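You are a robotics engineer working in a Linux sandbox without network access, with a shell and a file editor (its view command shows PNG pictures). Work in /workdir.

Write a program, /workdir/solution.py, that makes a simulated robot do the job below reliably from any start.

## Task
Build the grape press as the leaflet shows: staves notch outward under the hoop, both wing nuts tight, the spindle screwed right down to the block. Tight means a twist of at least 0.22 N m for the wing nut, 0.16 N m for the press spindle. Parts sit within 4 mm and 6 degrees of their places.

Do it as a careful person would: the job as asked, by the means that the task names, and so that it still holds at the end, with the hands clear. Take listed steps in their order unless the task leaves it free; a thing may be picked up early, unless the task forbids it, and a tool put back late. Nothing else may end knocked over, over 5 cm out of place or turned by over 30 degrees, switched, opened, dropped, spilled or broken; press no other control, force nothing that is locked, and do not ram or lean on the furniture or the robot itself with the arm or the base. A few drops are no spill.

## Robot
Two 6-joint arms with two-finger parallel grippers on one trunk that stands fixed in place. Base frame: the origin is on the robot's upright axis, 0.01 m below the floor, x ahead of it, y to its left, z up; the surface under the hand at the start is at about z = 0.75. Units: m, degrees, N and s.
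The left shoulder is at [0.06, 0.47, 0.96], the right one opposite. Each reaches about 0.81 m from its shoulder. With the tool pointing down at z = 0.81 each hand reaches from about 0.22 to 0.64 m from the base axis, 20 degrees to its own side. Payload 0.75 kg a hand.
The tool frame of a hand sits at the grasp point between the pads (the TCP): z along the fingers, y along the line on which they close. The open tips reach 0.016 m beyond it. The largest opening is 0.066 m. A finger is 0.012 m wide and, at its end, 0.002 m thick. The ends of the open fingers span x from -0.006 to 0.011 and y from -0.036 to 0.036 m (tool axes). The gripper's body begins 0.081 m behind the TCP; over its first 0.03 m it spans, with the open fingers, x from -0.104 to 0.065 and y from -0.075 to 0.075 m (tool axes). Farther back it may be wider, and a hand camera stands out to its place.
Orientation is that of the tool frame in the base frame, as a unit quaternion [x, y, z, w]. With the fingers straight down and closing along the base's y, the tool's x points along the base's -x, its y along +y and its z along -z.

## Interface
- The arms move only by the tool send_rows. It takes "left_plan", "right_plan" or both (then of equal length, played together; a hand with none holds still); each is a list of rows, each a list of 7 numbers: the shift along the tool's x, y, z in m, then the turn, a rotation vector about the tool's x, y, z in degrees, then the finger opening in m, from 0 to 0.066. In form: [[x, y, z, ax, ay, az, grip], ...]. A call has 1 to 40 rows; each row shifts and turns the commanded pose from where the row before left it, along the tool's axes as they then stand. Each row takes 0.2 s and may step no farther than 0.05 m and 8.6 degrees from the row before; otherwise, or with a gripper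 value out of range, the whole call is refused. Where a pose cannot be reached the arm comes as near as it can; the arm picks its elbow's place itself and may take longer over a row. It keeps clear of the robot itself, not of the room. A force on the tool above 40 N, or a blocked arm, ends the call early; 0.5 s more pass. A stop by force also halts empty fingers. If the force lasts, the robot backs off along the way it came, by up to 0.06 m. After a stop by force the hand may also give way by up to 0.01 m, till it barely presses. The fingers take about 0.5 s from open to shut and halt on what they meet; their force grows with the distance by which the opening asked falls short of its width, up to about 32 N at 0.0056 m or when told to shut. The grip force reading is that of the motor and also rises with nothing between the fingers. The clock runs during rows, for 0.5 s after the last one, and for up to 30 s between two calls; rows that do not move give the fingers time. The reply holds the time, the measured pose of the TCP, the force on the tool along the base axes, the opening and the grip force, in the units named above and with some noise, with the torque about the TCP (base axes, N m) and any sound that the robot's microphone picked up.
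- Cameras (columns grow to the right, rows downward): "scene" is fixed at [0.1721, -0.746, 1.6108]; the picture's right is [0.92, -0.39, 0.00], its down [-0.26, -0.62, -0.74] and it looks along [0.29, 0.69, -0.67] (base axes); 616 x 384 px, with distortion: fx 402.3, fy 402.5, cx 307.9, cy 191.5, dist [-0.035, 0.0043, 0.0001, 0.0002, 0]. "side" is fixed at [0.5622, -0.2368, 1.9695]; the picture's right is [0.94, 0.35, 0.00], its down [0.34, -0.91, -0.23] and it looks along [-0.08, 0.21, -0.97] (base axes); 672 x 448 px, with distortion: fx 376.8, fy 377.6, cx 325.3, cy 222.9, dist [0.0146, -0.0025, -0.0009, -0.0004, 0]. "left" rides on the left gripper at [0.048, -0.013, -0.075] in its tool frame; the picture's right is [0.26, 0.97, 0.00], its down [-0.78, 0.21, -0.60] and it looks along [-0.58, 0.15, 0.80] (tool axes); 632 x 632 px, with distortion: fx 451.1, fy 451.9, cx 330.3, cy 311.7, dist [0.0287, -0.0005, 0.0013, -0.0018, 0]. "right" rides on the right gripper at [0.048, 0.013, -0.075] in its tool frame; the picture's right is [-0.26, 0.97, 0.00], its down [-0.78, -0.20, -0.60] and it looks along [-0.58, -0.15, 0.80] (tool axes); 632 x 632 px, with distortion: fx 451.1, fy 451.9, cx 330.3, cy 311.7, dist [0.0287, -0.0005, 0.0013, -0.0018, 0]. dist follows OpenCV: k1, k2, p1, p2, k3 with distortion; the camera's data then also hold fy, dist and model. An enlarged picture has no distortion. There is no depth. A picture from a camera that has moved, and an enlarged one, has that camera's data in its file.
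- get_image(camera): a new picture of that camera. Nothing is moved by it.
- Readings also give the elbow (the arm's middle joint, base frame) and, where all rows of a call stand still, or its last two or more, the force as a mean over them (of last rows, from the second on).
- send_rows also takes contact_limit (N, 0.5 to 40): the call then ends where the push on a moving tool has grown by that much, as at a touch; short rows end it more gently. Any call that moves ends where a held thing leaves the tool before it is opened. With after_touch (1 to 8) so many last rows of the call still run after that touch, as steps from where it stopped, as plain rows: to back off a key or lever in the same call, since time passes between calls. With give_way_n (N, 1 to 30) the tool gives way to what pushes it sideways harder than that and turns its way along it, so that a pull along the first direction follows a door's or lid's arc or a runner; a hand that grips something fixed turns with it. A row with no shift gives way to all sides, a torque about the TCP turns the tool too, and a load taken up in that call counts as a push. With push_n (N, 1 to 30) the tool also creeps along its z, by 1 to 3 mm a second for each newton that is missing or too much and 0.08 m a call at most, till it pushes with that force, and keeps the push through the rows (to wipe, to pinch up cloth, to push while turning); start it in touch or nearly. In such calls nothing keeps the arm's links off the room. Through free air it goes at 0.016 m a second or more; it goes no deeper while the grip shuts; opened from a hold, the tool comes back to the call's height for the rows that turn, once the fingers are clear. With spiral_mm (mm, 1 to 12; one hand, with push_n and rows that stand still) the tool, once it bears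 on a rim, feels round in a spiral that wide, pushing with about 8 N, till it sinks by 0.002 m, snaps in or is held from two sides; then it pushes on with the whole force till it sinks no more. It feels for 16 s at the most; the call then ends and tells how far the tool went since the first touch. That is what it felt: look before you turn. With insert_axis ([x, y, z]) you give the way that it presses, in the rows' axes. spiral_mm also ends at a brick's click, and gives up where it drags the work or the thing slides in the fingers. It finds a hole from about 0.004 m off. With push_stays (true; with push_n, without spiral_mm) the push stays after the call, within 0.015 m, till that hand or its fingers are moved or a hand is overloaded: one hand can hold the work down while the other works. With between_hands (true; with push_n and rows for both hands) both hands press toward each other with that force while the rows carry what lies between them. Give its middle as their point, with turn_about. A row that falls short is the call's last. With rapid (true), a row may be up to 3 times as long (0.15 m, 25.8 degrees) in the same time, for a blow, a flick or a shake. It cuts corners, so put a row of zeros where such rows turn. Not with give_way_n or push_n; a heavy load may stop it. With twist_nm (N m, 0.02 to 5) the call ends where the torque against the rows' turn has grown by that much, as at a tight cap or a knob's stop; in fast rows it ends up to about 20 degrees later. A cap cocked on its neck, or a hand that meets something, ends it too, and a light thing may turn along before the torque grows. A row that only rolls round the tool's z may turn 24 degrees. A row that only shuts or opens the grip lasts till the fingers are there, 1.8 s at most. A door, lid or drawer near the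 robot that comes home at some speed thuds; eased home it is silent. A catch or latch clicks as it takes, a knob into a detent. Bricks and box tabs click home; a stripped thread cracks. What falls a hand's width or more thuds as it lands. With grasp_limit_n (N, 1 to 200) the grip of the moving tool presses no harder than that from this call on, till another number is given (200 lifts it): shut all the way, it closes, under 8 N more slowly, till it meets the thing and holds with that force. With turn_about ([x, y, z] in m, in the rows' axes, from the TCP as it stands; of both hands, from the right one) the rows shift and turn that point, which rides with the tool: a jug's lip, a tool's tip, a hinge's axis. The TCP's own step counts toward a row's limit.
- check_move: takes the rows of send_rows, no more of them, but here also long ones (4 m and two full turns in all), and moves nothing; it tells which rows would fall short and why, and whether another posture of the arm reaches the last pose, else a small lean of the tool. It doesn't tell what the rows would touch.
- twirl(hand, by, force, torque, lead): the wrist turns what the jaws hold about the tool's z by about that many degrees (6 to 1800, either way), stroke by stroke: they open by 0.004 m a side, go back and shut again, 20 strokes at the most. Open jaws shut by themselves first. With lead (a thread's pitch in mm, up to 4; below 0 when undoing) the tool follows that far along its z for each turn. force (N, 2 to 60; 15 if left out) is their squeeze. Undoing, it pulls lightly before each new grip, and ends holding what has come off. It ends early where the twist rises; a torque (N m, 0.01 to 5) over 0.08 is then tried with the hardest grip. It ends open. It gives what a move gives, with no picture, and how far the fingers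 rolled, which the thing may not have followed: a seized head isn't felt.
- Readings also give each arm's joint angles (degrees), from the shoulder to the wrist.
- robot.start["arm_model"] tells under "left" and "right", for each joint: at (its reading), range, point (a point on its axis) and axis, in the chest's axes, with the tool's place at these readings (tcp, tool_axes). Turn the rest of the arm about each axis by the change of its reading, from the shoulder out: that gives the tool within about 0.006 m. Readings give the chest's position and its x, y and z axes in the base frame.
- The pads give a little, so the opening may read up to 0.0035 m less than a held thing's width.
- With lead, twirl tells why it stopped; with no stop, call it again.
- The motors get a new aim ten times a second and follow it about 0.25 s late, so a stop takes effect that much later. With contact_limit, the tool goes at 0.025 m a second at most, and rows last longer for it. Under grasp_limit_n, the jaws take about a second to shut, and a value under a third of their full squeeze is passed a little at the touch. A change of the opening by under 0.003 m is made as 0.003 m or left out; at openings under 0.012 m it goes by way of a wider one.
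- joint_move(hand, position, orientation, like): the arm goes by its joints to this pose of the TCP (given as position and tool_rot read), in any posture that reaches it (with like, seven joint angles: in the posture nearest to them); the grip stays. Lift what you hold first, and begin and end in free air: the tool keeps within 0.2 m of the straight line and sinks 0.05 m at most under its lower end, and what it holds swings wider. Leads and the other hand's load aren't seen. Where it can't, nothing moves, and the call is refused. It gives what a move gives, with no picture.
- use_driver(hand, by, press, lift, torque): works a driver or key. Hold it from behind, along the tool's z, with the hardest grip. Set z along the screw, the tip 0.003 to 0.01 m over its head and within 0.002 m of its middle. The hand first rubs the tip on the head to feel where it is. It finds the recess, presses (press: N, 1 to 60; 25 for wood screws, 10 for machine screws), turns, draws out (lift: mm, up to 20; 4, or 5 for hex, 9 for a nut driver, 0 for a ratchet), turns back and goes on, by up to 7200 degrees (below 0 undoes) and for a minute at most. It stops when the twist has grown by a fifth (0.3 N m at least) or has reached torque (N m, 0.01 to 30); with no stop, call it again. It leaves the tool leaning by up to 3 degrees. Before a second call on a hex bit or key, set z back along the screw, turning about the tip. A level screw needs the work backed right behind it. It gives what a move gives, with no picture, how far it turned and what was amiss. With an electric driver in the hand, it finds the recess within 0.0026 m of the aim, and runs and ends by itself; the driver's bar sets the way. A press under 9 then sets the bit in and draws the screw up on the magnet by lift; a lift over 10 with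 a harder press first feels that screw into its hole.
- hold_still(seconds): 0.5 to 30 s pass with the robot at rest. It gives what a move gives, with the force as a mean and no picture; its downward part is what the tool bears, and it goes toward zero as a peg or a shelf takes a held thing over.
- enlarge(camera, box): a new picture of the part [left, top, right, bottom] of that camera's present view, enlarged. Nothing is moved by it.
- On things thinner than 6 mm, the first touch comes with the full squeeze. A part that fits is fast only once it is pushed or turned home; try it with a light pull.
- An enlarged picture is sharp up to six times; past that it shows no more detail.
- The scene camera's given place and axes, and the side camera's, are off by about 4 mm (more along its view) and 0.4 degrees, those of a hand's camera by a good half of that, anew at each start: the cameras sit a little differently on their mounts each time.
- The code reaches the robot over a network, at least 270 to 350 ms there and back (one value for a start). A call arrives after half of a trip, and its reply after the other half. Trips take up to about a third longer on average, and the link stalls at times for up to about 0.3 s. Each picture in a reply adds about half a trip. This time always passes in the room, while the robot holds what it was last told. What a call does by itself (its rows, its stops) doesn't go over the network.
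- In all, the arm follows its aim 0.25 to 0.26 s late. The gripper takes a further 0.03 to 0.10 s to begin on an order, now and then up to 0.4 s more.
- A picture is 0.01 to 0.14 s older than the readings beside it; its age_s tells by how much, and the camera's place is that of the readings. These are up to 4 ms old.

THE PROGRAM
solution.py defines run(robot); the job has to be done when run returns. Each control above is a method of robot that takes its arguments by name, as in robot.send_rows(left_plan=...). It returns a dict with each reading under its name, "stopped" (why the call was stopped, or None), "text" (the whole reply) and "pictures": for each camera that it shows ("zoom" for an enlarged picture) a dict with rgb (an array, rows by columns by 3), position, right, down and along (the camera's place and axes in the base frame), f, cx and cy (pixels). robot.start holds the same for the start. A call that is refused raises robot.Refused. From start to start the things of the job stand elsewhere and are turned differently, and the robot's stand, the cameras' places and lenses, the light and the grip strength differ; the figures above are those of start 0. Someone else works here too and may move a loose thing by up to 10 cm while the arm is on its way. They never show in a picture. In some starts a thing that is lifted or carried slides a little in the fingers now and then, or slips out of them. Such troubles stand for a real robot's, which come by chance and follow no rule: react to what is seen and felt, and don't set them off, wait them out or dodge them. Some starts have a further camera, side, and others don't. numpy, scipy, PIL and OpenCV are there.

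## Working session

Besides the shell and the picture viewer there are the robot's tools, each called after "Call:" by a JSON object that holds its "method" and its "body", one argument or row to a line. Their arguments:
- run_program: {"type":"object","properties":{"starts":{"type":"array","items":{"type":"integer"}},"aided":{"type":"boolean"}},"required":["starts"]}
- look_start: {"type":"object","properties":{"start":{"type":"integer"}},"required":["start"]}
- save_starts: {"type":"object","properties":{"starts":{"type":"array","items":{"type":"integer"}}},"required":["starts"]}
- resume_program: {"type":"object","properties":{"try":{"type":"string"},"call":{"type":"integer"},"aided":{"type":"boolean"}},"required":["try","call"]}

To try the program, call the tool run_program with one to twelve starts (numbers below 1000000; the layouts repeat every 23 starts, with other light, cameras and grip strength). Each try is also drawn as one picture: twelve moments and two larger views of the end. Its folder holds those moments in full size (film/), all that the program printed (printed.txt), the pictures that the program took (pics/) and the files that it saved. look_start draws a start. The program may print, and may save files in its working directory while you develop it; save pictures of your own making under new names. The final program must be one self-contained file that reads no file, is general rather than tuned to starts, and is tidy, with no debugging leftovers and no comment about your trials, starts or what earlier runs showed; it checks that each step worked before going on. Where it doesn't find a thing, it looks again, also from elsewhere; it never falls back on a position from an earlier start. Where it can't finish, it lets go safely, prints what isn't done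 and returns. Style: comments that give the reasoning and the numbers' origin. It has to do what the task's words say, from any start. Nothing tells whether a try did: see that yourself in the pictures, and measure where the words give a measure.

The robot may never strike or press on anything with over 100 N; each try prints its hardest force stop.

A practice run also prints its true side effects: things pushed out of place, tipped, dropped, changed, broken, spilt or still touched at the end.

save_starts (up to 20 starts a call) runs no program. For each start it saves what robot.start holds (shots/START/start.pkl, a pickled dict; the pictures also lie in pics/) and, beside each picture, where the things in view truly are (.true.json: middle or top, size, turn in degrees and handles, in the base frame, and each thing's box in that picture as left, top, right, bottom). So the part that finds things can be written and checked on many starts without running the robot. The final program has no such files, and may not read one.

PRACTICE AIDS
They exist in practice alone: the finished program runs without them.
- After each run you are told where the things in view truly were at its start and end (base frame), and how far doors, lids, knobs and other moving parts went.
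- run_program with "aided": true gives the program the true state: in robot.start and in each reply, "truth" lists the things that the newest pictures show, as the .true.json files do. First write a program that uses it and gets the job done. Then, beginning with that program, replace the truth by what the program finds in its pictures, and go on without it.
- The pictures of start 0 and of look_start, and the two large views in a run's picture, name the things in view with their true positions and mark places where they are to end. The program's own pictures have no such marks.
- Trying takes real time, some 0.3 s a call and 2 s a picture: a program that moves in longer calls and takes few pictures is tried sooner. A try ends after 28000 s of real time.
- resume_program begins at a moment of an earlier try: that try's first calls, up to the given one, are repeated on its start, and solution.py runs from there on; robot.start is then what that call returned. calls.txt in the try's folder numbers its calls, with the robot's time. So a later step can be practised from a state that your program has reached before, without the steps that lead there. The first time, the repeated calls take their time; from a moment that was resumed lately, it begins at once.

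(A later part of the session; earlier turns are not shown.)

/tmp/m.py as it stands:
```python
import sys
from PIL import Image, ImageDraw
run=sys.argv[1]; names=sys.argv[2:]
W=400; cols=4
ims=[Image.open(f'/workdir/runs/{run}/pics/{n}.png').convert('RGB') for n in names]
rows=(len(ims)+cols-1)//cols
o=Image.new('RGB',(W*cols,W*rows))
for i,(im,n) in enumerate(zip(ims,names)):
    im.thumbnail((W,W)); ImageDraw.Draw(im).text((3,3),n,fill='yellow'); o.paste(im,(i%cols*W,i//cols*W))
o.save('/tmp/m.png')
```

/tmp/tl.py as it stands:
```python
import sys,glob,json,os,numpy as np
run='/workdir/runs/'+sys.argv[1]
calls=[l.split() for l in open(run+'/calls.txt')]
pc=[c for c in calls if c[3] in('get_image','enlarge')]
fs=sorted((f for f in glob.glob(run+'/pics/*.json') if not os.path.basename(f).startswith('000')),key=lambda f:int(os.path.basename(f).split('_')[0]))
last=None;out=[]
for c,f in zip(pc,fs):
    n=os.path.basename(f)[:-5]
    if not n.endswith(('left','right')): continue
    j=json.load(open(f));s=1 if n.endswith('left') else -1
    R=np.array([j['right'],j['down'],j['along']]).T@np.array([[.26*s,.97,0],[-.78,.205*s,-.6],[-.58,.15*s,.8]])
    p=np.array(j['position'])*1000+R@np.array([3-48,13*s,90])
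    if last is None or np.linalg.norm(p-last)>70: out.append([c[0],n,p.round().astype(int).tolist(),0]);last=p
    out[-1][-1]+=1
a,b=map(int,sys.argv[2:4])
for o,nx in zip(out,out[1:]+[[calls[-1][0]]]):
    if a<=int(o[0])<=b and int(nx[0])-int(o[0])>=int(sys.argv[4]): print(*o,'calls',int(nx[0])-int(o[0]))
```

Call:
{"method": "run_program", "body": {
  "starts": [316,320,321,322,323]
}}

```text
start 316: the program ran to its end; ended at 2908 s after 1471 calls; force stops 0; side effects: none; picture: runs/074_start316/film.png
truly, at the start (base frame, m): oak stave middle [0.575, 0.519, 0.792], turned -55.0 degrees; oak stave middle [0.346, 0.319, 0.792], turned -119.0 degrees; oak stave middle [0.43, 0.334, 0.792], turned 73.0 degrees; oak stave middle [0.327, 0.198, 0.792], turned -138.0 degrees; oak stave middle [0.612, 0.426, 0.792], turned 175.0 degrees; oak stave middle [0.606, 0.361, 0.792], turned 175.0 degrees; oak stave middle [0.6, 0.297, 0.792], turned 175.0 degrees; oak stave middle [0.595, 0.232, 0.792], turned 175.0 degrees; iron hoop middle [0.745, 0.325, 0.752], turned -1.0 degrees; pressing plate middle [0.362, -0.3, 0.765], turned 151.0 degrees; pressing block middle [0.576, -0.172, 0.787], turned -87.0 degrees; press beam middle [0.686, -0.383, 0.756], turned -94.0 degrees; wing nut middle [0.424, -0.171, 0.756], turned -70.0 degrees; wing nut middle [0.431, -0.45, 0.756], turned 84.0 degrees; press spindle middle [0.582, -0.358, 0.762], turned 62.0 degrees
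truly, at the end (base frame, m): oak stave middle [0.527, -0.031, 0.828], turned -95.0 degrees; oak stave middle [0.496, 0.067, 0.828], turned 130.0 degrees; oak stave middle [0.567, -0.018, 0.828], turned -50.0 degrees; oak stave middle [0.586, 0.019, 0.828], turned -4.0 degrees; oak stave middle [0.574, 0.059, 0.828], turned 40.0 degrees; oak stave middle [0.476, 0.028, 0.828], turned 176.0 degrees; oak stave middle [0.489, -0.011, 0.828], turned -140.0 degrees; oak stave middle [0.536, 0.079, 0.828], turned 86.0 degrees; iron hoop middle [0.532, 0.024, 0.869], turned -95.0 degrees; pressing plate middle [0.533, 0.024, 0.819], turned 41.0 degrees; pressing block middle [0.533, 0.024, 0.853], turned -154.0 degrees; press beam middle [0.532, 0.025, 0.921], turned -95.0 degrees; wing nut middle [0.522, -0.08, 0.937], turned -97.0 degrees; wing nut middle [0.54, 0.129, 0.937], turned -32.0 degrees; press spindle middle [0.532, 0.025, 0.937], turned -165.0 degrees
The press is built.

start 320: the program ran to its end; ended at 2655 s after 1216 calls; force stops 2, the hardest at 40 N; side effects: none; picture: runs/074_start320/film.png
truly, at the start (base frame, m): oak stave middle [0.416, 0.451, 0.796], turned 177.0 degrees; oak stave middle [0.455, 0.329, 0.796], turned -179.0 degrees; oak stave middle [0.457, 0.264, 0.796], turned -179.0 degrees; oak stave middle [0.33, 0.089, 0.796], turned -1.0 degrees; oak stave middle [0.603, 0.469, 0.796], turned 87.0 degrees; oak stave middle [0.545, 0.331, 0.796], turned -179.0 degrees; oak stave middle [0.547, 0.266, 0.796], turned -179.0 degrees; oak stave middle [0.548, 0.201, 0.796], turned -179.0 degrees; iron hoop middle [0.715, 0.305, 0.755], turned 3.0 degrees; pressing plate middle [0.646, -0.116, 0.769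], turned 78.0 degrees; pressing block middle [0.626, -0.287, 0.791], turned -3.0 degrees; press beam middle [0.647, -0.458, 0.759], turned 75.0 degrees; wing nut middle [0.279, -0.313, 0.76], turned -10.0 degrees; wing nut middle [0.342, -0.382, 0.76], turned 89.0 degrees; press spindle middle [0.527, -0.335, 0.765], turned 60.0 degrees
truly, at the end (base frame, m): oak stave middle [0.545, 0.028, 0.832], turned 46.0 degrees; oak stave middle [0.506, 0.043, 0.832], turned 92.0 degrees; oak stave middle [0.453, -0.014, 0.832], turned -179.0 degrees; oak stave middle [0.562, -0.011, 0.832], turned 1.0 degrees; oak stave middle [0.547, -0.05, 0.832], turned -44.0 degrees; oak stave middle [0.509, -0.067, 0.832], turned -89.0 degrees; oak stave middle [0.469, -0.053, 0.832], turned -134.0 degrees; oak stave middle [0.469, 0.024, 0.832], turned 136.0 degrees; iron hoop middle [0.509, -0.014, 0.873], turned 91.0 degrees; pressing plate middle [0.508, -0.012, 0.823], turned 27.0 degrees; pressing block middle [0.508, -0.011, 0.857], turned -18.0 degrees; press beam middle [0.507, -0.012, 0.924], turned 91.0 degrees; wing nut middle [0.505, 0.093, 0.941], turned 61.0 degrees; wing nut middle [0.509, -0.117, 0.941], turned 40.0 degrees; press spindle middle [0.507, -0.012, 0.941], turned -25.0 degrees
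The press is built.

start 321: the program ran to its end; ended at 2631 s after 1184 calls; force stops 0; side effects: none; picture: runs/074_start321/film.png
truly, at the start (base frame, m): oak stave middle [0.477, 0.451, 0.785], turned 153.0 degrees; oak stave middle [0.364, 0.336, 0.785], turned 99.0 degrees; oak stave middle [0.368, 0.22, 0.785], turned -88.0 degrees; oak stave middle [0.438, 0.211, 0.785], turned -5.0 degrees; oak stave middle [0.753, 0.404, 0.785], turned -91.0 degrees; oak stave middle [0.583, 0.342, 0.785], turned 175.0 degrees; oak stave middle [0.578, 0.277, 0.785], turned 175.0 degrees; oak stave middle [0.378, 0.141, 0.785], turned -76.0 degrees; iron hoop middle [0.689, 0.291, 0.745], turned -5.0 degrees; pressing plate middle [0.308, -0.079, 0.758], turned -36.0 degrees; pressing block middle [0.55, -0.153, 0.78], turned 78.0 degrees; press beam middle [0.631, -0.379, 0.749], turned 108.0 degrees; wing nut middle [0.339, -0.247, 0.749], turned 89.0 degrees; wing nut middle [0.428, -0.494, 0.749], turned 136.0 degrees; press spindle middle [0.451, -0.332, 0.755], turned -173.0 degrees; leaflet middle [0.745, -0.021, 0.87], turned -92.0 degrees
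truly, at the end (base frame, m): oak stave middle [0.55, 0.039, 0.822], turned 40.0 degrees; oak stave middle [0.474, 0.047, 0.821], turned 131.0 degrees; oak stave middle [0.454, 0.009, 0.821], turned 174.0 degrees; oak stave middle [0.545, -0.036, 0.821], turned -50.0 degrees; oak stave middle [0.514, 0.06, 0.821], turned 85.0 degrees; oak stave middle [0.505, -0.05, 0.821], turned -95.0 degrees; oak stave middle [0.468, -0.031, 0.821], turned -140.0 degrees; oak stave middle [0.563, 0.0, 0.821], turned -5.0 degrees; iron hoop middle [0.507, 0.006, 0.862], turned -95.0 degrees; pressing plate middle [0.511, 0.006, 0.812], turned 66.0 degrees; pressing block middle [0.511, 0.006, 0.846], turned -4.0 degrees; press beam middle [0.511, 0.006, 0.914], turned 85.0 degrees; wing nut middle [0.501, -0.1, 0.93], turned 85.0 degrees; wing nut middle [0.518, 0.109, 0.93], turned -12.0 degrees; press spindle middle [0.511, 0.006, 0.93], turned -157.0 degrees
The press is built.

start 322: the program ran to its end; ended at 2957 s after 1382 calls; force stops 0; side effects: none; picture: runs/074_start322/film.png
truly, at the start (base frame, m): oak stave middle [0.621, 0.494, 0.795], turned -146.0 degrees; oak stave middle [0.477, 0.391, 0.795], turned 177.0 degrees; oak stave middle [0.474, 0.326, 0.795], turned 177.0 degrees; oak stave middle [0.386, 0.227, 0.795], turned 55.0 degrees; oak stave middle [0.746, 0.49, 0.795], turned 73.0 degrees; oak stave middle [0.567, 0.386, 0.795], turned 177.0 degrees; oak stave middle [0.563, 0.321, 0.795], turned 177.0 degrees; oak stave middle [0.668, 0.208, 0.795], turned 56.0 degrees; iron hoop middle [0.693, 0.353, 0.755], turned -82.0 degrees; pressing plate middle [0.325, -0.058, 0.768], turned -65.0 degrees; pressing block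 middle [0.529, -0.184, 0.79], turned -65.0 degrees; press beam middle [0.641, -0.332, 0.759], turned -85.0 degrees; wing nut middle [0.303, -0.242, 0.759], turned 141.0 degrees; wing nut middle [0.401, -0.303, 0.759], turned 139.0 degrees; press spindle middle [0.505, -0.289, 0.764], turned -140.0 degrees
truly, at the end (base frame, m): oak stave middle [0.467, 0.087, 0.831], turned 132.0 degrees; oak stave middle [0.559, 0.043, 0.831], turned -2.0 degrees; oak stave middle [0.541, 0.005, 0.831], turned -48.0 degrees; oak stave middle [0.449, 0.049, 0.831], turned 177.0 degrees; oak stave middle [0.463, 0.01, 0.831], turned -138.0 degrees; oak stave middle [0.507, 0.102, 0.831], turned 87.0 degrees; oak stave middle [0.545, 0.083, 0.831], turned 42.0 degrees; oak stave middle [0.501, -0.009, 0.831], turned -92.0 degrees; iron hoop middle [0.504, 0.046, 0.872], turned -93.0 degrees; pressing plate middle [0.504, 0.047, 0.822], turned -44.0 degrees; pressing block middle [0.505, 0.047, 0.856], turned -113.0 degrees; press beam middle [0.504, 0.047, 0.924], turned -93.0 degrees; wing nut middle [0.509, 0.151, 0.94], turned -3.0 degrees; wing nut middle [0.498, -0.058, 0.94], turned -103.0 degrees; press spindle middle [0.504, 0.047, 0.94], turned -92.0 degrees
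The press is built.

start 323: the program ran to its end; ended at 2766 s after 1255 calls; force stops 0; side effects: none; picture: runs/074_start323/film.png
truly, at the start (base frame, m): oak stave middle [0.326, 0.436, 0.796], turned -163.0 degrees; oak stave middle [0.276, 0.226, 0.796], turned -103.0 degrees; oak stave middle [0.365, 0.233, 0.796], turned 142.0 degrees; oak stave middle [0.452, 0.187, 0.796], turned -168.0 degrees; oak stave middle [0.461, 0.479, 0.796], turned -45.0 degrees; oak stave middle [0.571, 0.313, 0.796], turned -179.0 degrees; oak stave middle [0.572, 0.248, 0.796], turned -179.0 degrees; oak stave middle [0.573, 0.183, 0.796], turned -179.0 degrees; iron hoop middle [0.707, 0.293, 0.755], turned -30.0 degrees; pressing plate middle [0.462, -0.225, 0.769], turned 104.0 degrees; pressing block middle [0.626, -0.189, 0.791], turned -120.0 degrees; press beam middle [0.709, -0.311, 0.759], turned 92.0 degrees; wing nut middle [0.555, -0.256, 0.76], turned 44.0 degrees; wing nut middle [0.404, -0.383, 0.76], turned -72.0 degrees; press spindle middle [0.563, -0.331, 0.765], turned 27.0 degrees; copper coil middle [0.46, 1.019, 0.809], turned -89.0 degrees
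truly, at the end (base frame, m): oak stave middle [0.531, 0.025, 0.832], turned 91.0 degrees; oak stave middle [0.57, 0.01, 0.832], turned 47.0 degrees; oak stave middle [0.586, -0.029, 0.832], turned 1.0 degrees; oak stave middle [0.494, -0.069, 0.832], turned -134.0 degrees; oak stave middle [0.571, -0.068, 0.832], turned -46.0 degrees; oak stave middle [0.478, -0.03, 0.832], turned -180.0 degrees; oak stave middle [0.532, -0.085, 0.832], turned -90.0 degrees; oak stave middle [0.493, 0.008, 0.832], turned 136.0 degrees; iron hoop middle [0.534, -0.03, 0.872], turned -89.0 degrees; pressing plate middle [0.532, -0.029, 0.823], turned 178.0 degrees; pressing block middle [0.532, -0.03, 0.857], turned -150.0 degrees; press beam middle [0.532, -0.029, 0.924], turned 91.0 degrees; wing nut middle [0.53, 0.075, 0.941], turned -12.0 degrees; wing nut middle [0.533, -0.135, 0.941], turned -120.0 degrees; press spindle middle [0.532, -0.029, 0.941], turned -38.0 degrees
The press is built.
```

Call:
{"method": "run_program", "body": {
  "starts": [324,325,326,327,328]
}}

```text
start 324: the program ran to its end; ended at 3191 s after 1471 calls; force stops 0; side effects: none; picture: runs/075_start324/film.png
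truly, at the start (base frame, m): oak stave middle [0.515, 0.287, 0.782], turned -28.0 degrees; oak stave middle [0.347, 0.28, 0.782], turned -132.0 degrees; oak stave middle [0.386, 0.158, 0.782], turned -136.0 degrees; oak stave middle [0.378, 0.058, 0.782], turned 10.0 degrees; oak stave middle [0.508, 0.395, 0.782], turned 32.0 degrees; oak stave middle [0.627, 0.202, 0.782], turned 173.0 degrees; oak stave middle [0.619, 0.138, 0.782], turned 173.0 degrees; oak stave middle [0.612, 0.073, 0.782], turned 173.0 degrees; iron hoop middle [0.75, 0.184, 0.742], turned -9.0 degrees; pressing plate middle [0.534, -0.617, 0.755], turned -76.0 degrees; pressing block middle [0.685, -0.336, 0.777], turned 119.0 degrees; press beam middle [0.766, -0.444, 0.746], turned -173.0 degrees; wing nut middle [0.446, -0.361, 0.746], turned -158.0 degrees; wing nut middle [0.405, -0.468, 0.746], turned -60.0 degrees; press spindle middle [0.522, -0.45, 0.752], turned -178.0 degrees; copper coil middle [0.611, 0.917, 0.796], turned -97.0 degrees
truly, at the end (base frame, m): oak stave middle [0.499, -0.166, 0.818], turned -142.0 degrees; oak stave middle [0.509, -0.09, 0.818], turned 127.0 degrees; oak stave middle [0.488, -0.127, 0.818], turned 174.0 degrees; oak stave middle [0.536, -0.187, 0.818], turned -97.0 degrees; oak stave middle [0.585, -0.098, 0.818], turned 38.0 degrees; oak stave middle [0.549, -0.078, 0.818], turned 84.0 degrees; oak stave middle [0.597, -0.139, 0.818], turned -7.0 degrees; oak stave middle [0.576, -0.176, 0.818], turned -52.0 degrees; iron hoop middle [0.544, -0.133, 0.859], turned 83.0 degrees; pressing plate middle [0.543, -0.131, 0.809], turned -123.0 degrees; pressing block middle [0.543, -0.132, 0.843], turned 161.0 degrees; press beam middle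 [0.543, -0.132, 0.911], turned -97.0 degrees; wing nut middle [0.554, -0.028, 0.927], turned 58.0 degrees; wing nut middle [0.53, -0.237, 0.927], turned 70.0 degrees; press spindle middle [0.543, -0.132, 0.927], turned -97.0 degrees
The press is built.

start 325: the program ran to its end; ended at 2827 s after 1289 calls; force stops 0; side effects: none; picture: runs/075_start325/film.png
truly, at the start (base frame, m): oak stave middle [0.429, 0.333, 0.782], turned -146.0 degrees; oak stave middle [0.299, 0.231, 0.782], turned -106.0 degrees; oak stave middle [0.4, 0.253, 0.782], turned 96.0 degrees; oak stave middle [0.456, 0.116, 0.782], turned 176.0 degrees; oak stave middle [0.573, 0.385, 0.782], turned -111.0 degrees; oak stave middle [0.555, 0.239, 0.782], turned 176.0 degrees; oak stave middle [0.551, 0.174, 0.782], turned 176.0 degrees; oak stave middle [0.546, 0.109, 0.782], turned 176.0 degrees; iron hoop middle [0.716, 0.203, 0.742], turned -13.0 degrees; pressing plate middle [0.624, -0.19, 0.755], turned 66.0 degrees; pressing block middle [0.598, -0.305, 0.777], turned 92.0 degrees; press beam middle [0.689, -0.507, 0.746], turned -106.0 degrees; wing nut middle [0.359, -0.27, 0.746], turned -50.0 degrees; wing nut middle [0.282, -0.554, 0.746], turned -12.0 degrees; press spindle middle [0.552, -0.46, 0.752], turned 86.0 degrees
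truly, at the end (base frame, m): oak stave middle [0.49, -0.045, 0.818], turned 86.0 degrees; oak stave middle [0.541, -0.103, 0.818], turned -4.0 degrees; oak stave middle [0.451, -0.059, 0.818], turned 131.0 degrees; oak stave middle [0.444, -0.136, 0.818], turned -139.0 degrees; oak stave middle [0.522, -0.141, 0.818], turned -50.0 degrees; oak stave middle [0.431, -0.096, 0.818], turned 175.0 degrees; oak stave middle [0.528, -0.063, 0.818], turned 41.0 degrees; oak stave middle [0.482, -0.154, 0.818], turned -94.0 degrees; iron hoop middle [0.487, -0.101, 0.859], turned -94.0 degrees; pressing plate middle [0.487, -0.099, 0.809], turned 14.0 degrees; pressing block middle [0.487, -0.1, 0.843], turned -4.0 degrees; press beam middle [0.487, -0.099, 0.911], turned -94.0 degrees; wing nut middle [0.478, -0.204, 0.927], turned -139.0 degrees; wing nut middle [0.493, 0.005, 0.927], turned -120.0 degrees; press spindle middle [0.487, -0.099, 0.927], turned -152.0 degrees
The press is built.

start 326: the program ran to its end; ended at 566 s after 294 calls; force stops 0; side effects: none; picture: runs/075_start326/film.png
truly, at the start (base frame, m): oak stave middle [0.393, 0.49, 0.792], turned -125.0 degrees; oak stave middle [0.264, 0.288, 0.792], turned -38.0 degrees; oak stave middle [0.394, 0.267, 0.792], turned 4.0 degrees; oak stave middle [0.344, 0.152, 0.792], turned 119.0 degrees; oak stave middle [0.515, 0.506, 0.792], turned -103.0 degrees; oak stave middle [0.558, 0.343, 0.792], turned 177.0 degrees; oak stave middle [0.554, 0.278, 0.792], turned 177.0 degrees; oak stave middle [0.589, 0.186, 0.792], turned -74.0 degrees; iron hoop middle [0.681, 0.32, 0.751], turned -4.0 degrees; pressing plate middle [0.356, -0.467, 0.765], turned 170.0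 degrees; pressing block middle [0.529, -0.178, 0.787], turned -175.0 degrees; press beam middle [0.702, -0.369, 0.755], turned -37.0 degrees; wing nut middle [0.357, -0.203, 0.756], turned 14.0 degrees; wing nut middle [0.457, -0.418, 0.756], turned -139.0 degrees; press spindle middle [0.484, -0.275, 0.762], turned -138.0 degrees
truly, at the end (base frame, m): oak stave middle [0.393, 0.49, 0.792], turned -125.0 degrees; oak stave middle [0.264, 0.288, 0.792], turned -38.0 degrees; oak stave middle [0.495, -0.052, 0.828], turned -93.0 degrees; oak stave middle [0.344, 0.152, 0.792], turned 119.0 degrees; oak stave middle [0.61, -0.143, 0.752], turned -89.0 degrees; oak stave middle [0.558, 0.343, 0.792], turned 177.0 degrees; oak stave middle [0.554, 0.278, 0.792], turned 177.0 degrees; oak stave middle [0.552, 0.001, 0.828], turned -4.0 degrees; iron hoop middle [0.681, 0.32, 0.751], turned -4.0 degrees; pressing plate middle [0.496, 0.003, 0.819], turned 108.0 degrees; pressing block middle [0.529, -0.178, 0.787], turned -175.0 degrees; press beam middle [0.702, -0.369, 0.755], turned -37.0 degrees; wing nut middle [0.357, -0.203, 0.756], turned 14.0 degrees; wing nut middle [0.457, -0.418, 0.756], turned -139.0 degrees; press spindle middle [0.484, -0.275, 0.762], turned -138.0 degrees
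Stopped: no hand can get at the oak stave. Not done: the staves, the hoop, the block, the beam, the wing nuts, the spindle.

start 327: the program ran to its end; ended at 2496 s after 1148 calls; force stops 6, the hardest at 40 N; side effects: none; picture: runs/075_start327/film.png
truly, at the start (base frame, m): oak stave middle [0.367, 0.458, 0.793], turned -58.0 degrees; oak stave middle [0.38, 0.334, 0.793], turned -149.0 degrees; oak stave middle [0.415, 0.368, 0.793], turned -174.0 degrees; oak stave middle [0.443, 0.25, 0.793], turned -3.0 degrees; oak stave middle [0.55, 0.543, 0.793], turned -33.0 degrees; oak stave middle [0.498, 0.443, 0.793], turned -174.0 degrees; oak stave middle [0.505, 0.378, 0.793], turned -174.0 degrees; oak stave middle [0.512, 0.314, 0.793], turned -174.0 degrees; iron hoop middle [0.604, 0.369, 0.752], turned 4.0 degrees; pressing plate middle [0.367, -0.197, 0.766], turned -122.0 degrees; pressing block middle [0.471, -0.127, 0.788], turned 112.0 degrees; press beam middle [0.718, -0.266, 0.756], turned 102.0 degrees; wing nut middle [0.501, -0.259, 0.757], turned 79.0 degrees; wing nut middle [0.405, -0.368, 0.757], turned -159.0 degrees; press spindle middle [0.606, -0.197, 0.763], turned 149.0 degrees
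truly, at the end (base frame, m): oak stave middle [0.436, 0.091, 0.829], turned -174.0 degrees; oak stave middle [0.459, 0.056, 0.829], turned -129.0 degrees; oak stave middle [0.448, 0.132, 0.829], turned 141.0 degrees; oak stave middle [0.485, 0.152, 0.829], turned 97.0 degrees; oak stave middle [0.534, 0.063, 0.829], turned -39.0 degrees; oak stave middle [0.498, 0.043, 0.829], turned -83.0 degrees; oak stave middle [0.526, 0.14, 0.829], turned 51.0 degrees; oak stave middle [0.546, 0.103, 0.829], turned 6.0 degrees; iron hoop middle [0.492, 0.098, 0.87], turned 97.0 degrees; pressing plate middle [0.491, 0.097, 0.82], turned -37.0 degrees; pressing block middle [0.491, 0.097, 0.854], turned 29.0 degrees; press beam middle [0.492, 0.098, 0.921], turned 96.0 degrees; wing nut middle [0.503, -0.007, 0.938], turned 94.0 degrees; wing nut middle [0.479, 0.202, 0.938], turned -168.0 degrees; press spindle middle [0.492, 0.098, 0.938], turned 127.0 degrees
The press is built.

start 328: the program ran to its end; ended at 3049 s after 1419 calls; force stops 1, the hardest at 40 N; side effects: none; picture: runs/075_start328/film.png
truly, at the start (base frame, m): oak stave middle [0.565, 0.461, 0.797], turned 142.0 degrees; oak stave middle [0.534, 0.35, 0.797], turned 173.0 degrees; oak stave middle [0.46, 0.227, 0.797], turned -103.0 degrees; oak stave middle [0.36, 0.279, 0.797], turned -77.0 degrees; oak stave middle [0.696, 0.428, 0.797], turned 88.0 degrees; oak stave middle [0.623, 0.339, 0.797], turned 173.0 degrees; oak stave middle [0.615, 0.275, 0.797], turned 173.0 degrees; oak stave middle [0.608, 0.21, 0.797], turned 173.0 degrees; iron hoop middle [0.731, 0.258, 0.756], turned -22.0 degrees; pressing plate middle [0.478, -0.26, 0.77], turned 88.0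 degrees; pressing block middle [0.395, -0.146, 0.792], turned 119.0 degrees; press beam middle [0.408, -0.508, 0.76], turned 153.0 degrees; wing nut middle [0.504, -0.182, 0.761], turned -22.0 degrees; wing nut middle [0.365, -0.237, 0.761], turned 8.0 degrees; press spindle middle [0.585, -0.308, 0.766], turned -74.0 degrees
truly, at the end (base frame, m): oak stave middle [0.484, 0.011, 0.833], turned 173.0 degrees; oak stave middle [0.495, -0.029, 0.833], turned -142.0 degrees; oak stave middle [0.531, -0.05, 0.833], turned -97.0 degrees; oak stave middle [0.572, -0.039, 0.833], turned -52.0 degrees; oak stave middle [0.544, 0.059, 0.833], turned 84.0 degrees; oak stave middle [0.592, -0.002, 0.833], turned -5.0 degrees; oak stave middle [0.504, 0.048, 0.833], turned 128.0 degrees; oak stave middle [0.58, 0.039, 0.833], turned 38.0 degrees; iron hoop middle [0.539, 0.004, 0.873], turned 84.0 degrees; pressing plate middle [0.537, 0.005, 0.824], turned -8.0 degrees; pressing block middle [0.537, 0.005, 0.858], turned 9.0 degrees; press beam middle [0.539, 0.005, 0.925], turned -97.0 degrees; wing nut middle [0.525, -0.1, 0.942], turned 72.0 degrees; wing nut middle [0.55, 0.109, 0.942], turned -13.0 degrees; press spindle middle [0.539, 0.005, 0.942], turned -97.0 degrees
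The press is built.
```

```bash
cd /workdir; python3 /tmp/tl.py 075_start326 100 300 1; ls runs/075_start326/pics | grep png | awk -F_ '$1>225' | tr '\n' ' '
```

```text
100 122_left [169, 393, 1071] 1 calls 4
104 127_right [349, -509, 810] 4 calls 15
119 144_right [494, 5, 839] 5 calls 28
147 174_left [570, 220, 831] 4 calls 14
161 189_left [549, -4, 918] 6 calls 47
208 240_left [351, 249, 836] 4 calls 14
222 255_left [491, -49, 909] 5 calls 37
259 294_left [519, 548, 836] 4 calls 19
278 314_right [392, -122, 1169] 1 calls 4
282 319_right [303, -74, 1146] 1 calls 2
284 321_right [499, -273, 1103] 1 calls 2
286 324_right [547, -203, 874] 1 calls 2
288 326_right [601, -269, 833] 1 calls 2
290 328_right [422, -156, 869] 1 calls 4
229_left.png 230_zoom.png 231_zoom.png 235_left.png 236_zoom.png 237_zoom.png 240_left.png 241_zoom.png 242_zoom.png 245_left.png 247_left.png 250_left.png 255_left.png 256_zoom.png 257_zoom.png 261_left.png 262_zoom.png 263_zoom.png 276_left.png 277_zoom.png 278_zoom.png 283_left.png 284_zoom.png 285_zoom.png 289_left.png 290_zoom.png 291_zoom.png 294_left.png 295_zoom.png 296_zoom.png 299_left.png 301_left.png 305_left.png 311_zoom.png 312_zoom.png 314_right.png 319_right.png 321_right.png 324_right.png 326_right.png 328_right.png 329_zoom.png 330_zoom.png 
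```

View /workdir/runs/075_start326/film.png

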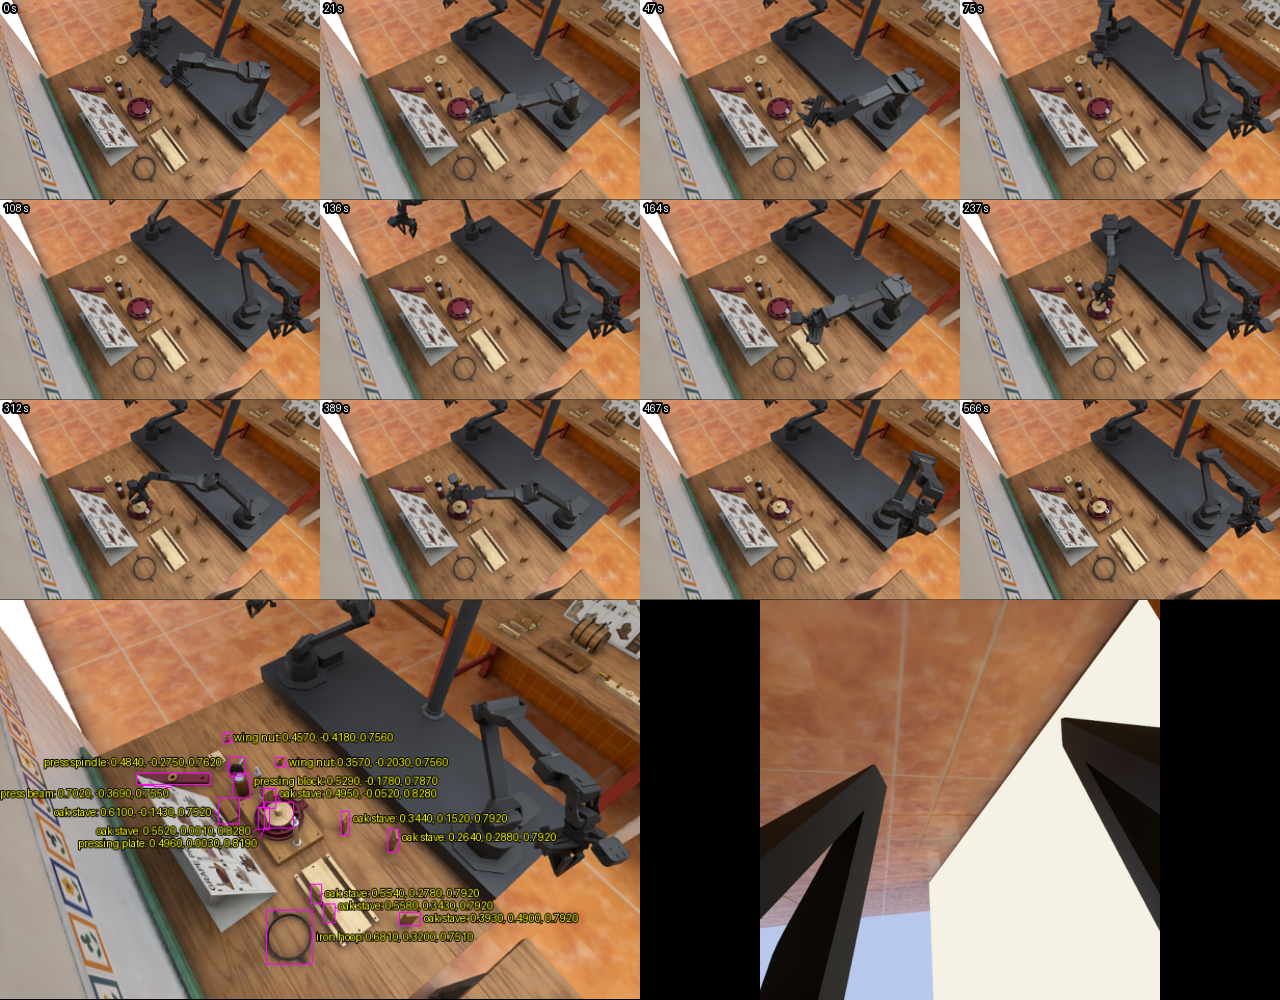

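```bash
cd /workdir; python3 /tmp/m.py 075_start326 301_left 305_left 311_zoom 312_zoom 321_right 324_right 326_right 328_right; sed -n '259,294p' runs/075_start326/calls.txt | tr '\n' ';'; sed -n '296,364p' src/p1_shapes.py
```

```text
259 439.2 s get_image;260 439.8 s enlarge;261 440.3 s enlarge;262 442.7 s send_rows;263 444.0 s send_rows;264 444.3 s get_image;265 446.3 s send_rows;266 446.7 s get_image;267 448.2 s send_rows;268 449.6 s send_rows;269 451.4 s send_rows;270 451.7 s get_image;271 458.8 s send_rows;272 460.4 s send_rows;273 467.5 s send_rows;274 469.3 s joint_move;275 469.6 s enlarge;276 470.1 s enlarge;277 478.4 s send_rows;278 478.7 s get_image;279 485.9 s send_rows;280 487.7 s joint_move;281 495.5 s send_rows;282 495.8 s get_image;283 500.7 s send_rows;284 501.0 s get_image;285 534.0 s send_rows;286 534.3 s get_image;287 537.5 s send_rows;288 537.8 s get_image;289 542.9 s send_rows;290 543.2 s get_image;291 544.0 s enlarge;292 544.5 s enlarge;293 563.8 s send_rows;294 565.8 s joint_move;
# The point between the fingertips, the line on which they close, the width there, how much less
# firm it is (as a cost for planning), and how far the fingertips go past the point.
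Pinch = namedtuple('Pinch', 'point line width cost bite', defaults=(0, 0))


def across(height, width, angles, cost=0, bite=0):
    """Pinches across the z axis."""
    return [Pinch(height * Z, apply(yaw(angle), X), width, cost, bite) for angle in angles]


PALE, OCHRE, RED, GREY = (-2, 2, 2), (0, 7, -7), (3, -3, 0), (-3, -0.5, 3)
BASE = Kind('press base', base_mesh(),
            [box(-85, 85, -130, 130, 0, BOARD_TOP), box(-105, -80, -14, 14, BOARD_TOP, 41),
             tube(0, 82, 0, POCKET_FLOOR), tube(0, 48, 0, TRAY_TOP), tube(62, 68, 0, TRAY_TOP), tube(77, 82, 0, 46)]
            + [tube(0, r, z0, z1, y) for y in (-POST_Y, POST_Y)
               for r, z0, z1 in ((8, 0, 162), (11, 161, COLLAR_TOP), (5, COLLAR_TOP, STUD_TOP))])
PLATE = Kind('pressing plate',
             Mesh([lathe([(0, 1.2), (45.3, 1.2), (45.3, PLATE_THICK), (12, PLATE_THICK), (12, 37.8),
                          (10.1, PLATE_HIGH), (0, PLATE_HIGH)], n=36)]),
             [tube(0, 45.3, 0, PLATE_THICK), tube(0, 12, 0, PLATE_HIGH)], 0, PALE,
             across(28, 24, range(0, 180, 15)))
STAVE = Kind('oak stave', stave_mesh(),
             [box(-7, 4.5, -17.1, 17.1, 0, STAVE_STEP), box(-7, 7, -10, 10, 0, STAVE_STEP),
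              box(-7, 0.5, -17.1, 17.1, 0, STAVE_HIGH)], 360, OCHRE,
             [Pinch((-0.4, y, 73), X, 13.6) for y in (-9, 0, 9)] + [Pinch((-3, y, 88.5), X, 8) for y in (-6, 0, 6)]
             + [Pinch((x, 0, z), Y, 34.2, cost) for x, z, cost in ((-1.5, 74, 0), (2, 75, 1), (-4.3, 89, 0))]
             # From corner to corner, for pockets that no arm faces; and lower down, for a stave that has fallen.
             + [Pinch((-1.3, 0, 71), apply(yaw(angle), Y), 36, 8, 7) for angle in (-19, 19)]
             + [Pinch((-1.5, y, z), line, width, 4) for z in (12, 35, 58)
                for y, line, width in ((0, Y, 34.2), (-9, X, 13.6), (9, X, 13.6))],
             [ORIGIN, -90 * Y, 90 * Y, 90 * X, -90 * X], 180 * np.eye(3))
HOOP = Kind('iron hoop', hoop_mesh(),
            [tube(58.4, 62.5, 0, 14), box(62, 82.5, -3.9, 3.9, 0, 14), box(-82.5, -62, -3.9, 3.9, 0, 14)],
            180, GREY, [Pinch(60.45 * way + 7.5 * Z, way, 4.1) for way in apply(yaw(np.arange(0, 360, 7.5)), X)]
            + [Pinch((side * x, 0, z), Y, LUG, cost) for side in (-1, 1) for x, z, cost in ((72, 7, 0), (77, 9, 8))],
            twins=np.outer(np.arange(20, 180, 20), Z), kg=0.2)
BLOCK = Kind('pressing block',
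             Mesh([lathe([(0, 0), (22.8, 0), (22.8, 80.2), (21.1, 83.2), (14.1, 83.2), (14.1, BLOCK_HIGH),
                          (0, BLOCK_HIGH)], n=32)]),
             [tube(0, 22.8, 0, BLOCK_HIGH)], 0, OCHRE,
             across(68, 45.6, range(0, 180, 15)), [ORIGIN, 90 * X], [180 * X], 0.1)
BEAM = Kind('press beam', beam_mesh(),
            [box(-18, 18, -125, 125, 0, BEAM_THICK), tube(0, 16, 0, BOSS_TOP)], 180, RED,
            across(8, 36, [0]) + across(20.5, 32, range(15, 180, 15), 6), [ORIGIN, 90 * Y], kg=0.3)
NUT = Kind('wing nut', nut_mesh(), [tube(0, 10, 0, 12.7), box(-20.6, 20.6, -2.2, 2.2, 8, 22.5)], 180, OCHRE,
           # Its body is a cone, which creeps out of leaning fingers unless their lower corners are past its axis.
           across(10.8, 20.4, [90], bite=5) + across(16, 41.2, [0], 12),
           [ORIGIN, 123 * X, (96.4, -12.7, 11.2), (96.4, 12.7, -11.2), 180 * X])
SPINDLE = Kind('press spindle', spindle_mesh(), [tube(0, 7, 0, 71), tube(0, 26.3, KNOB_FOOT, KNOB_TOP)], 60,
               GREY, across(77, 52.6, [0, 60, 120]) + across(58, 14, range(0, 180, 20)) + across(42, 14, range(0, 180, 20))
               + [Pinch(apply(yaw(angle), (17, 0, 77)), Z, 18) for angle in range(0, 360, 30)],
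               [75 * X, ORIGIN, 180 * X], [15 * Z, 30 * Z, 45 * Z], 0.1)
RACK_BARS, RACK_SLOT = [(-65, -53), (-37, 37), (53, 65)], 45
RACK = Kind('stave rack', Mesh([cuboid(*span, -125, 125, 1, RACK_HIGH) for span in RACK_BARS]),
            [box(*span, -125, 125, 0, RACK_HIGH) for span in RACK_BARS], 180, PALE)
HOLDER = Kind('spindle holder',
              Mesh([cuboid(-22, 22, -30, 30, 1, HOLDER_HIGH),
                    lathe([(7.3, HOLDER_HIGH + 0.05), (7.2, HOLDER_HIGH + 0.05), (7.2, 1)])]),
              [tube(7.3, 22, 0, HOLDER_HIGH)] + [box(-22, 22, y, y + 22, 0, HOLDER_HIGH) for y in (-30, 8)],
              180, PALE)
LEAFLET = Kind('leaflet', Mesh([slab([(0, 0), (3, 0), (151, LEAFLET_HIGH), (148, LEAFLET_HIGH)], 211)]),
               [box(0.55 * z, 193, -211, 211, z, z + 27) for z in range(0, LEAFLET_HIGH, 27)])
# The robot's own platform, in the base frame, grown by the 13 mm that the cameras may misplace the table by.
STAND = Kind('platform', Mesh([cuboid(-220, 193, -613, 613, 700, 848)]), [box(-220, 193, -613, 613, 700, 848)])

# In the order of searching: what is easy to see comes first and then misleads no more.
STOCK = {RACK: 1, HOOP: 1, PLATE: 1, BEAM: 1, HOLDER: 1, BLOCK: 1, NUT: 2, SPINDLE: 1, STAVE: 8}
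```

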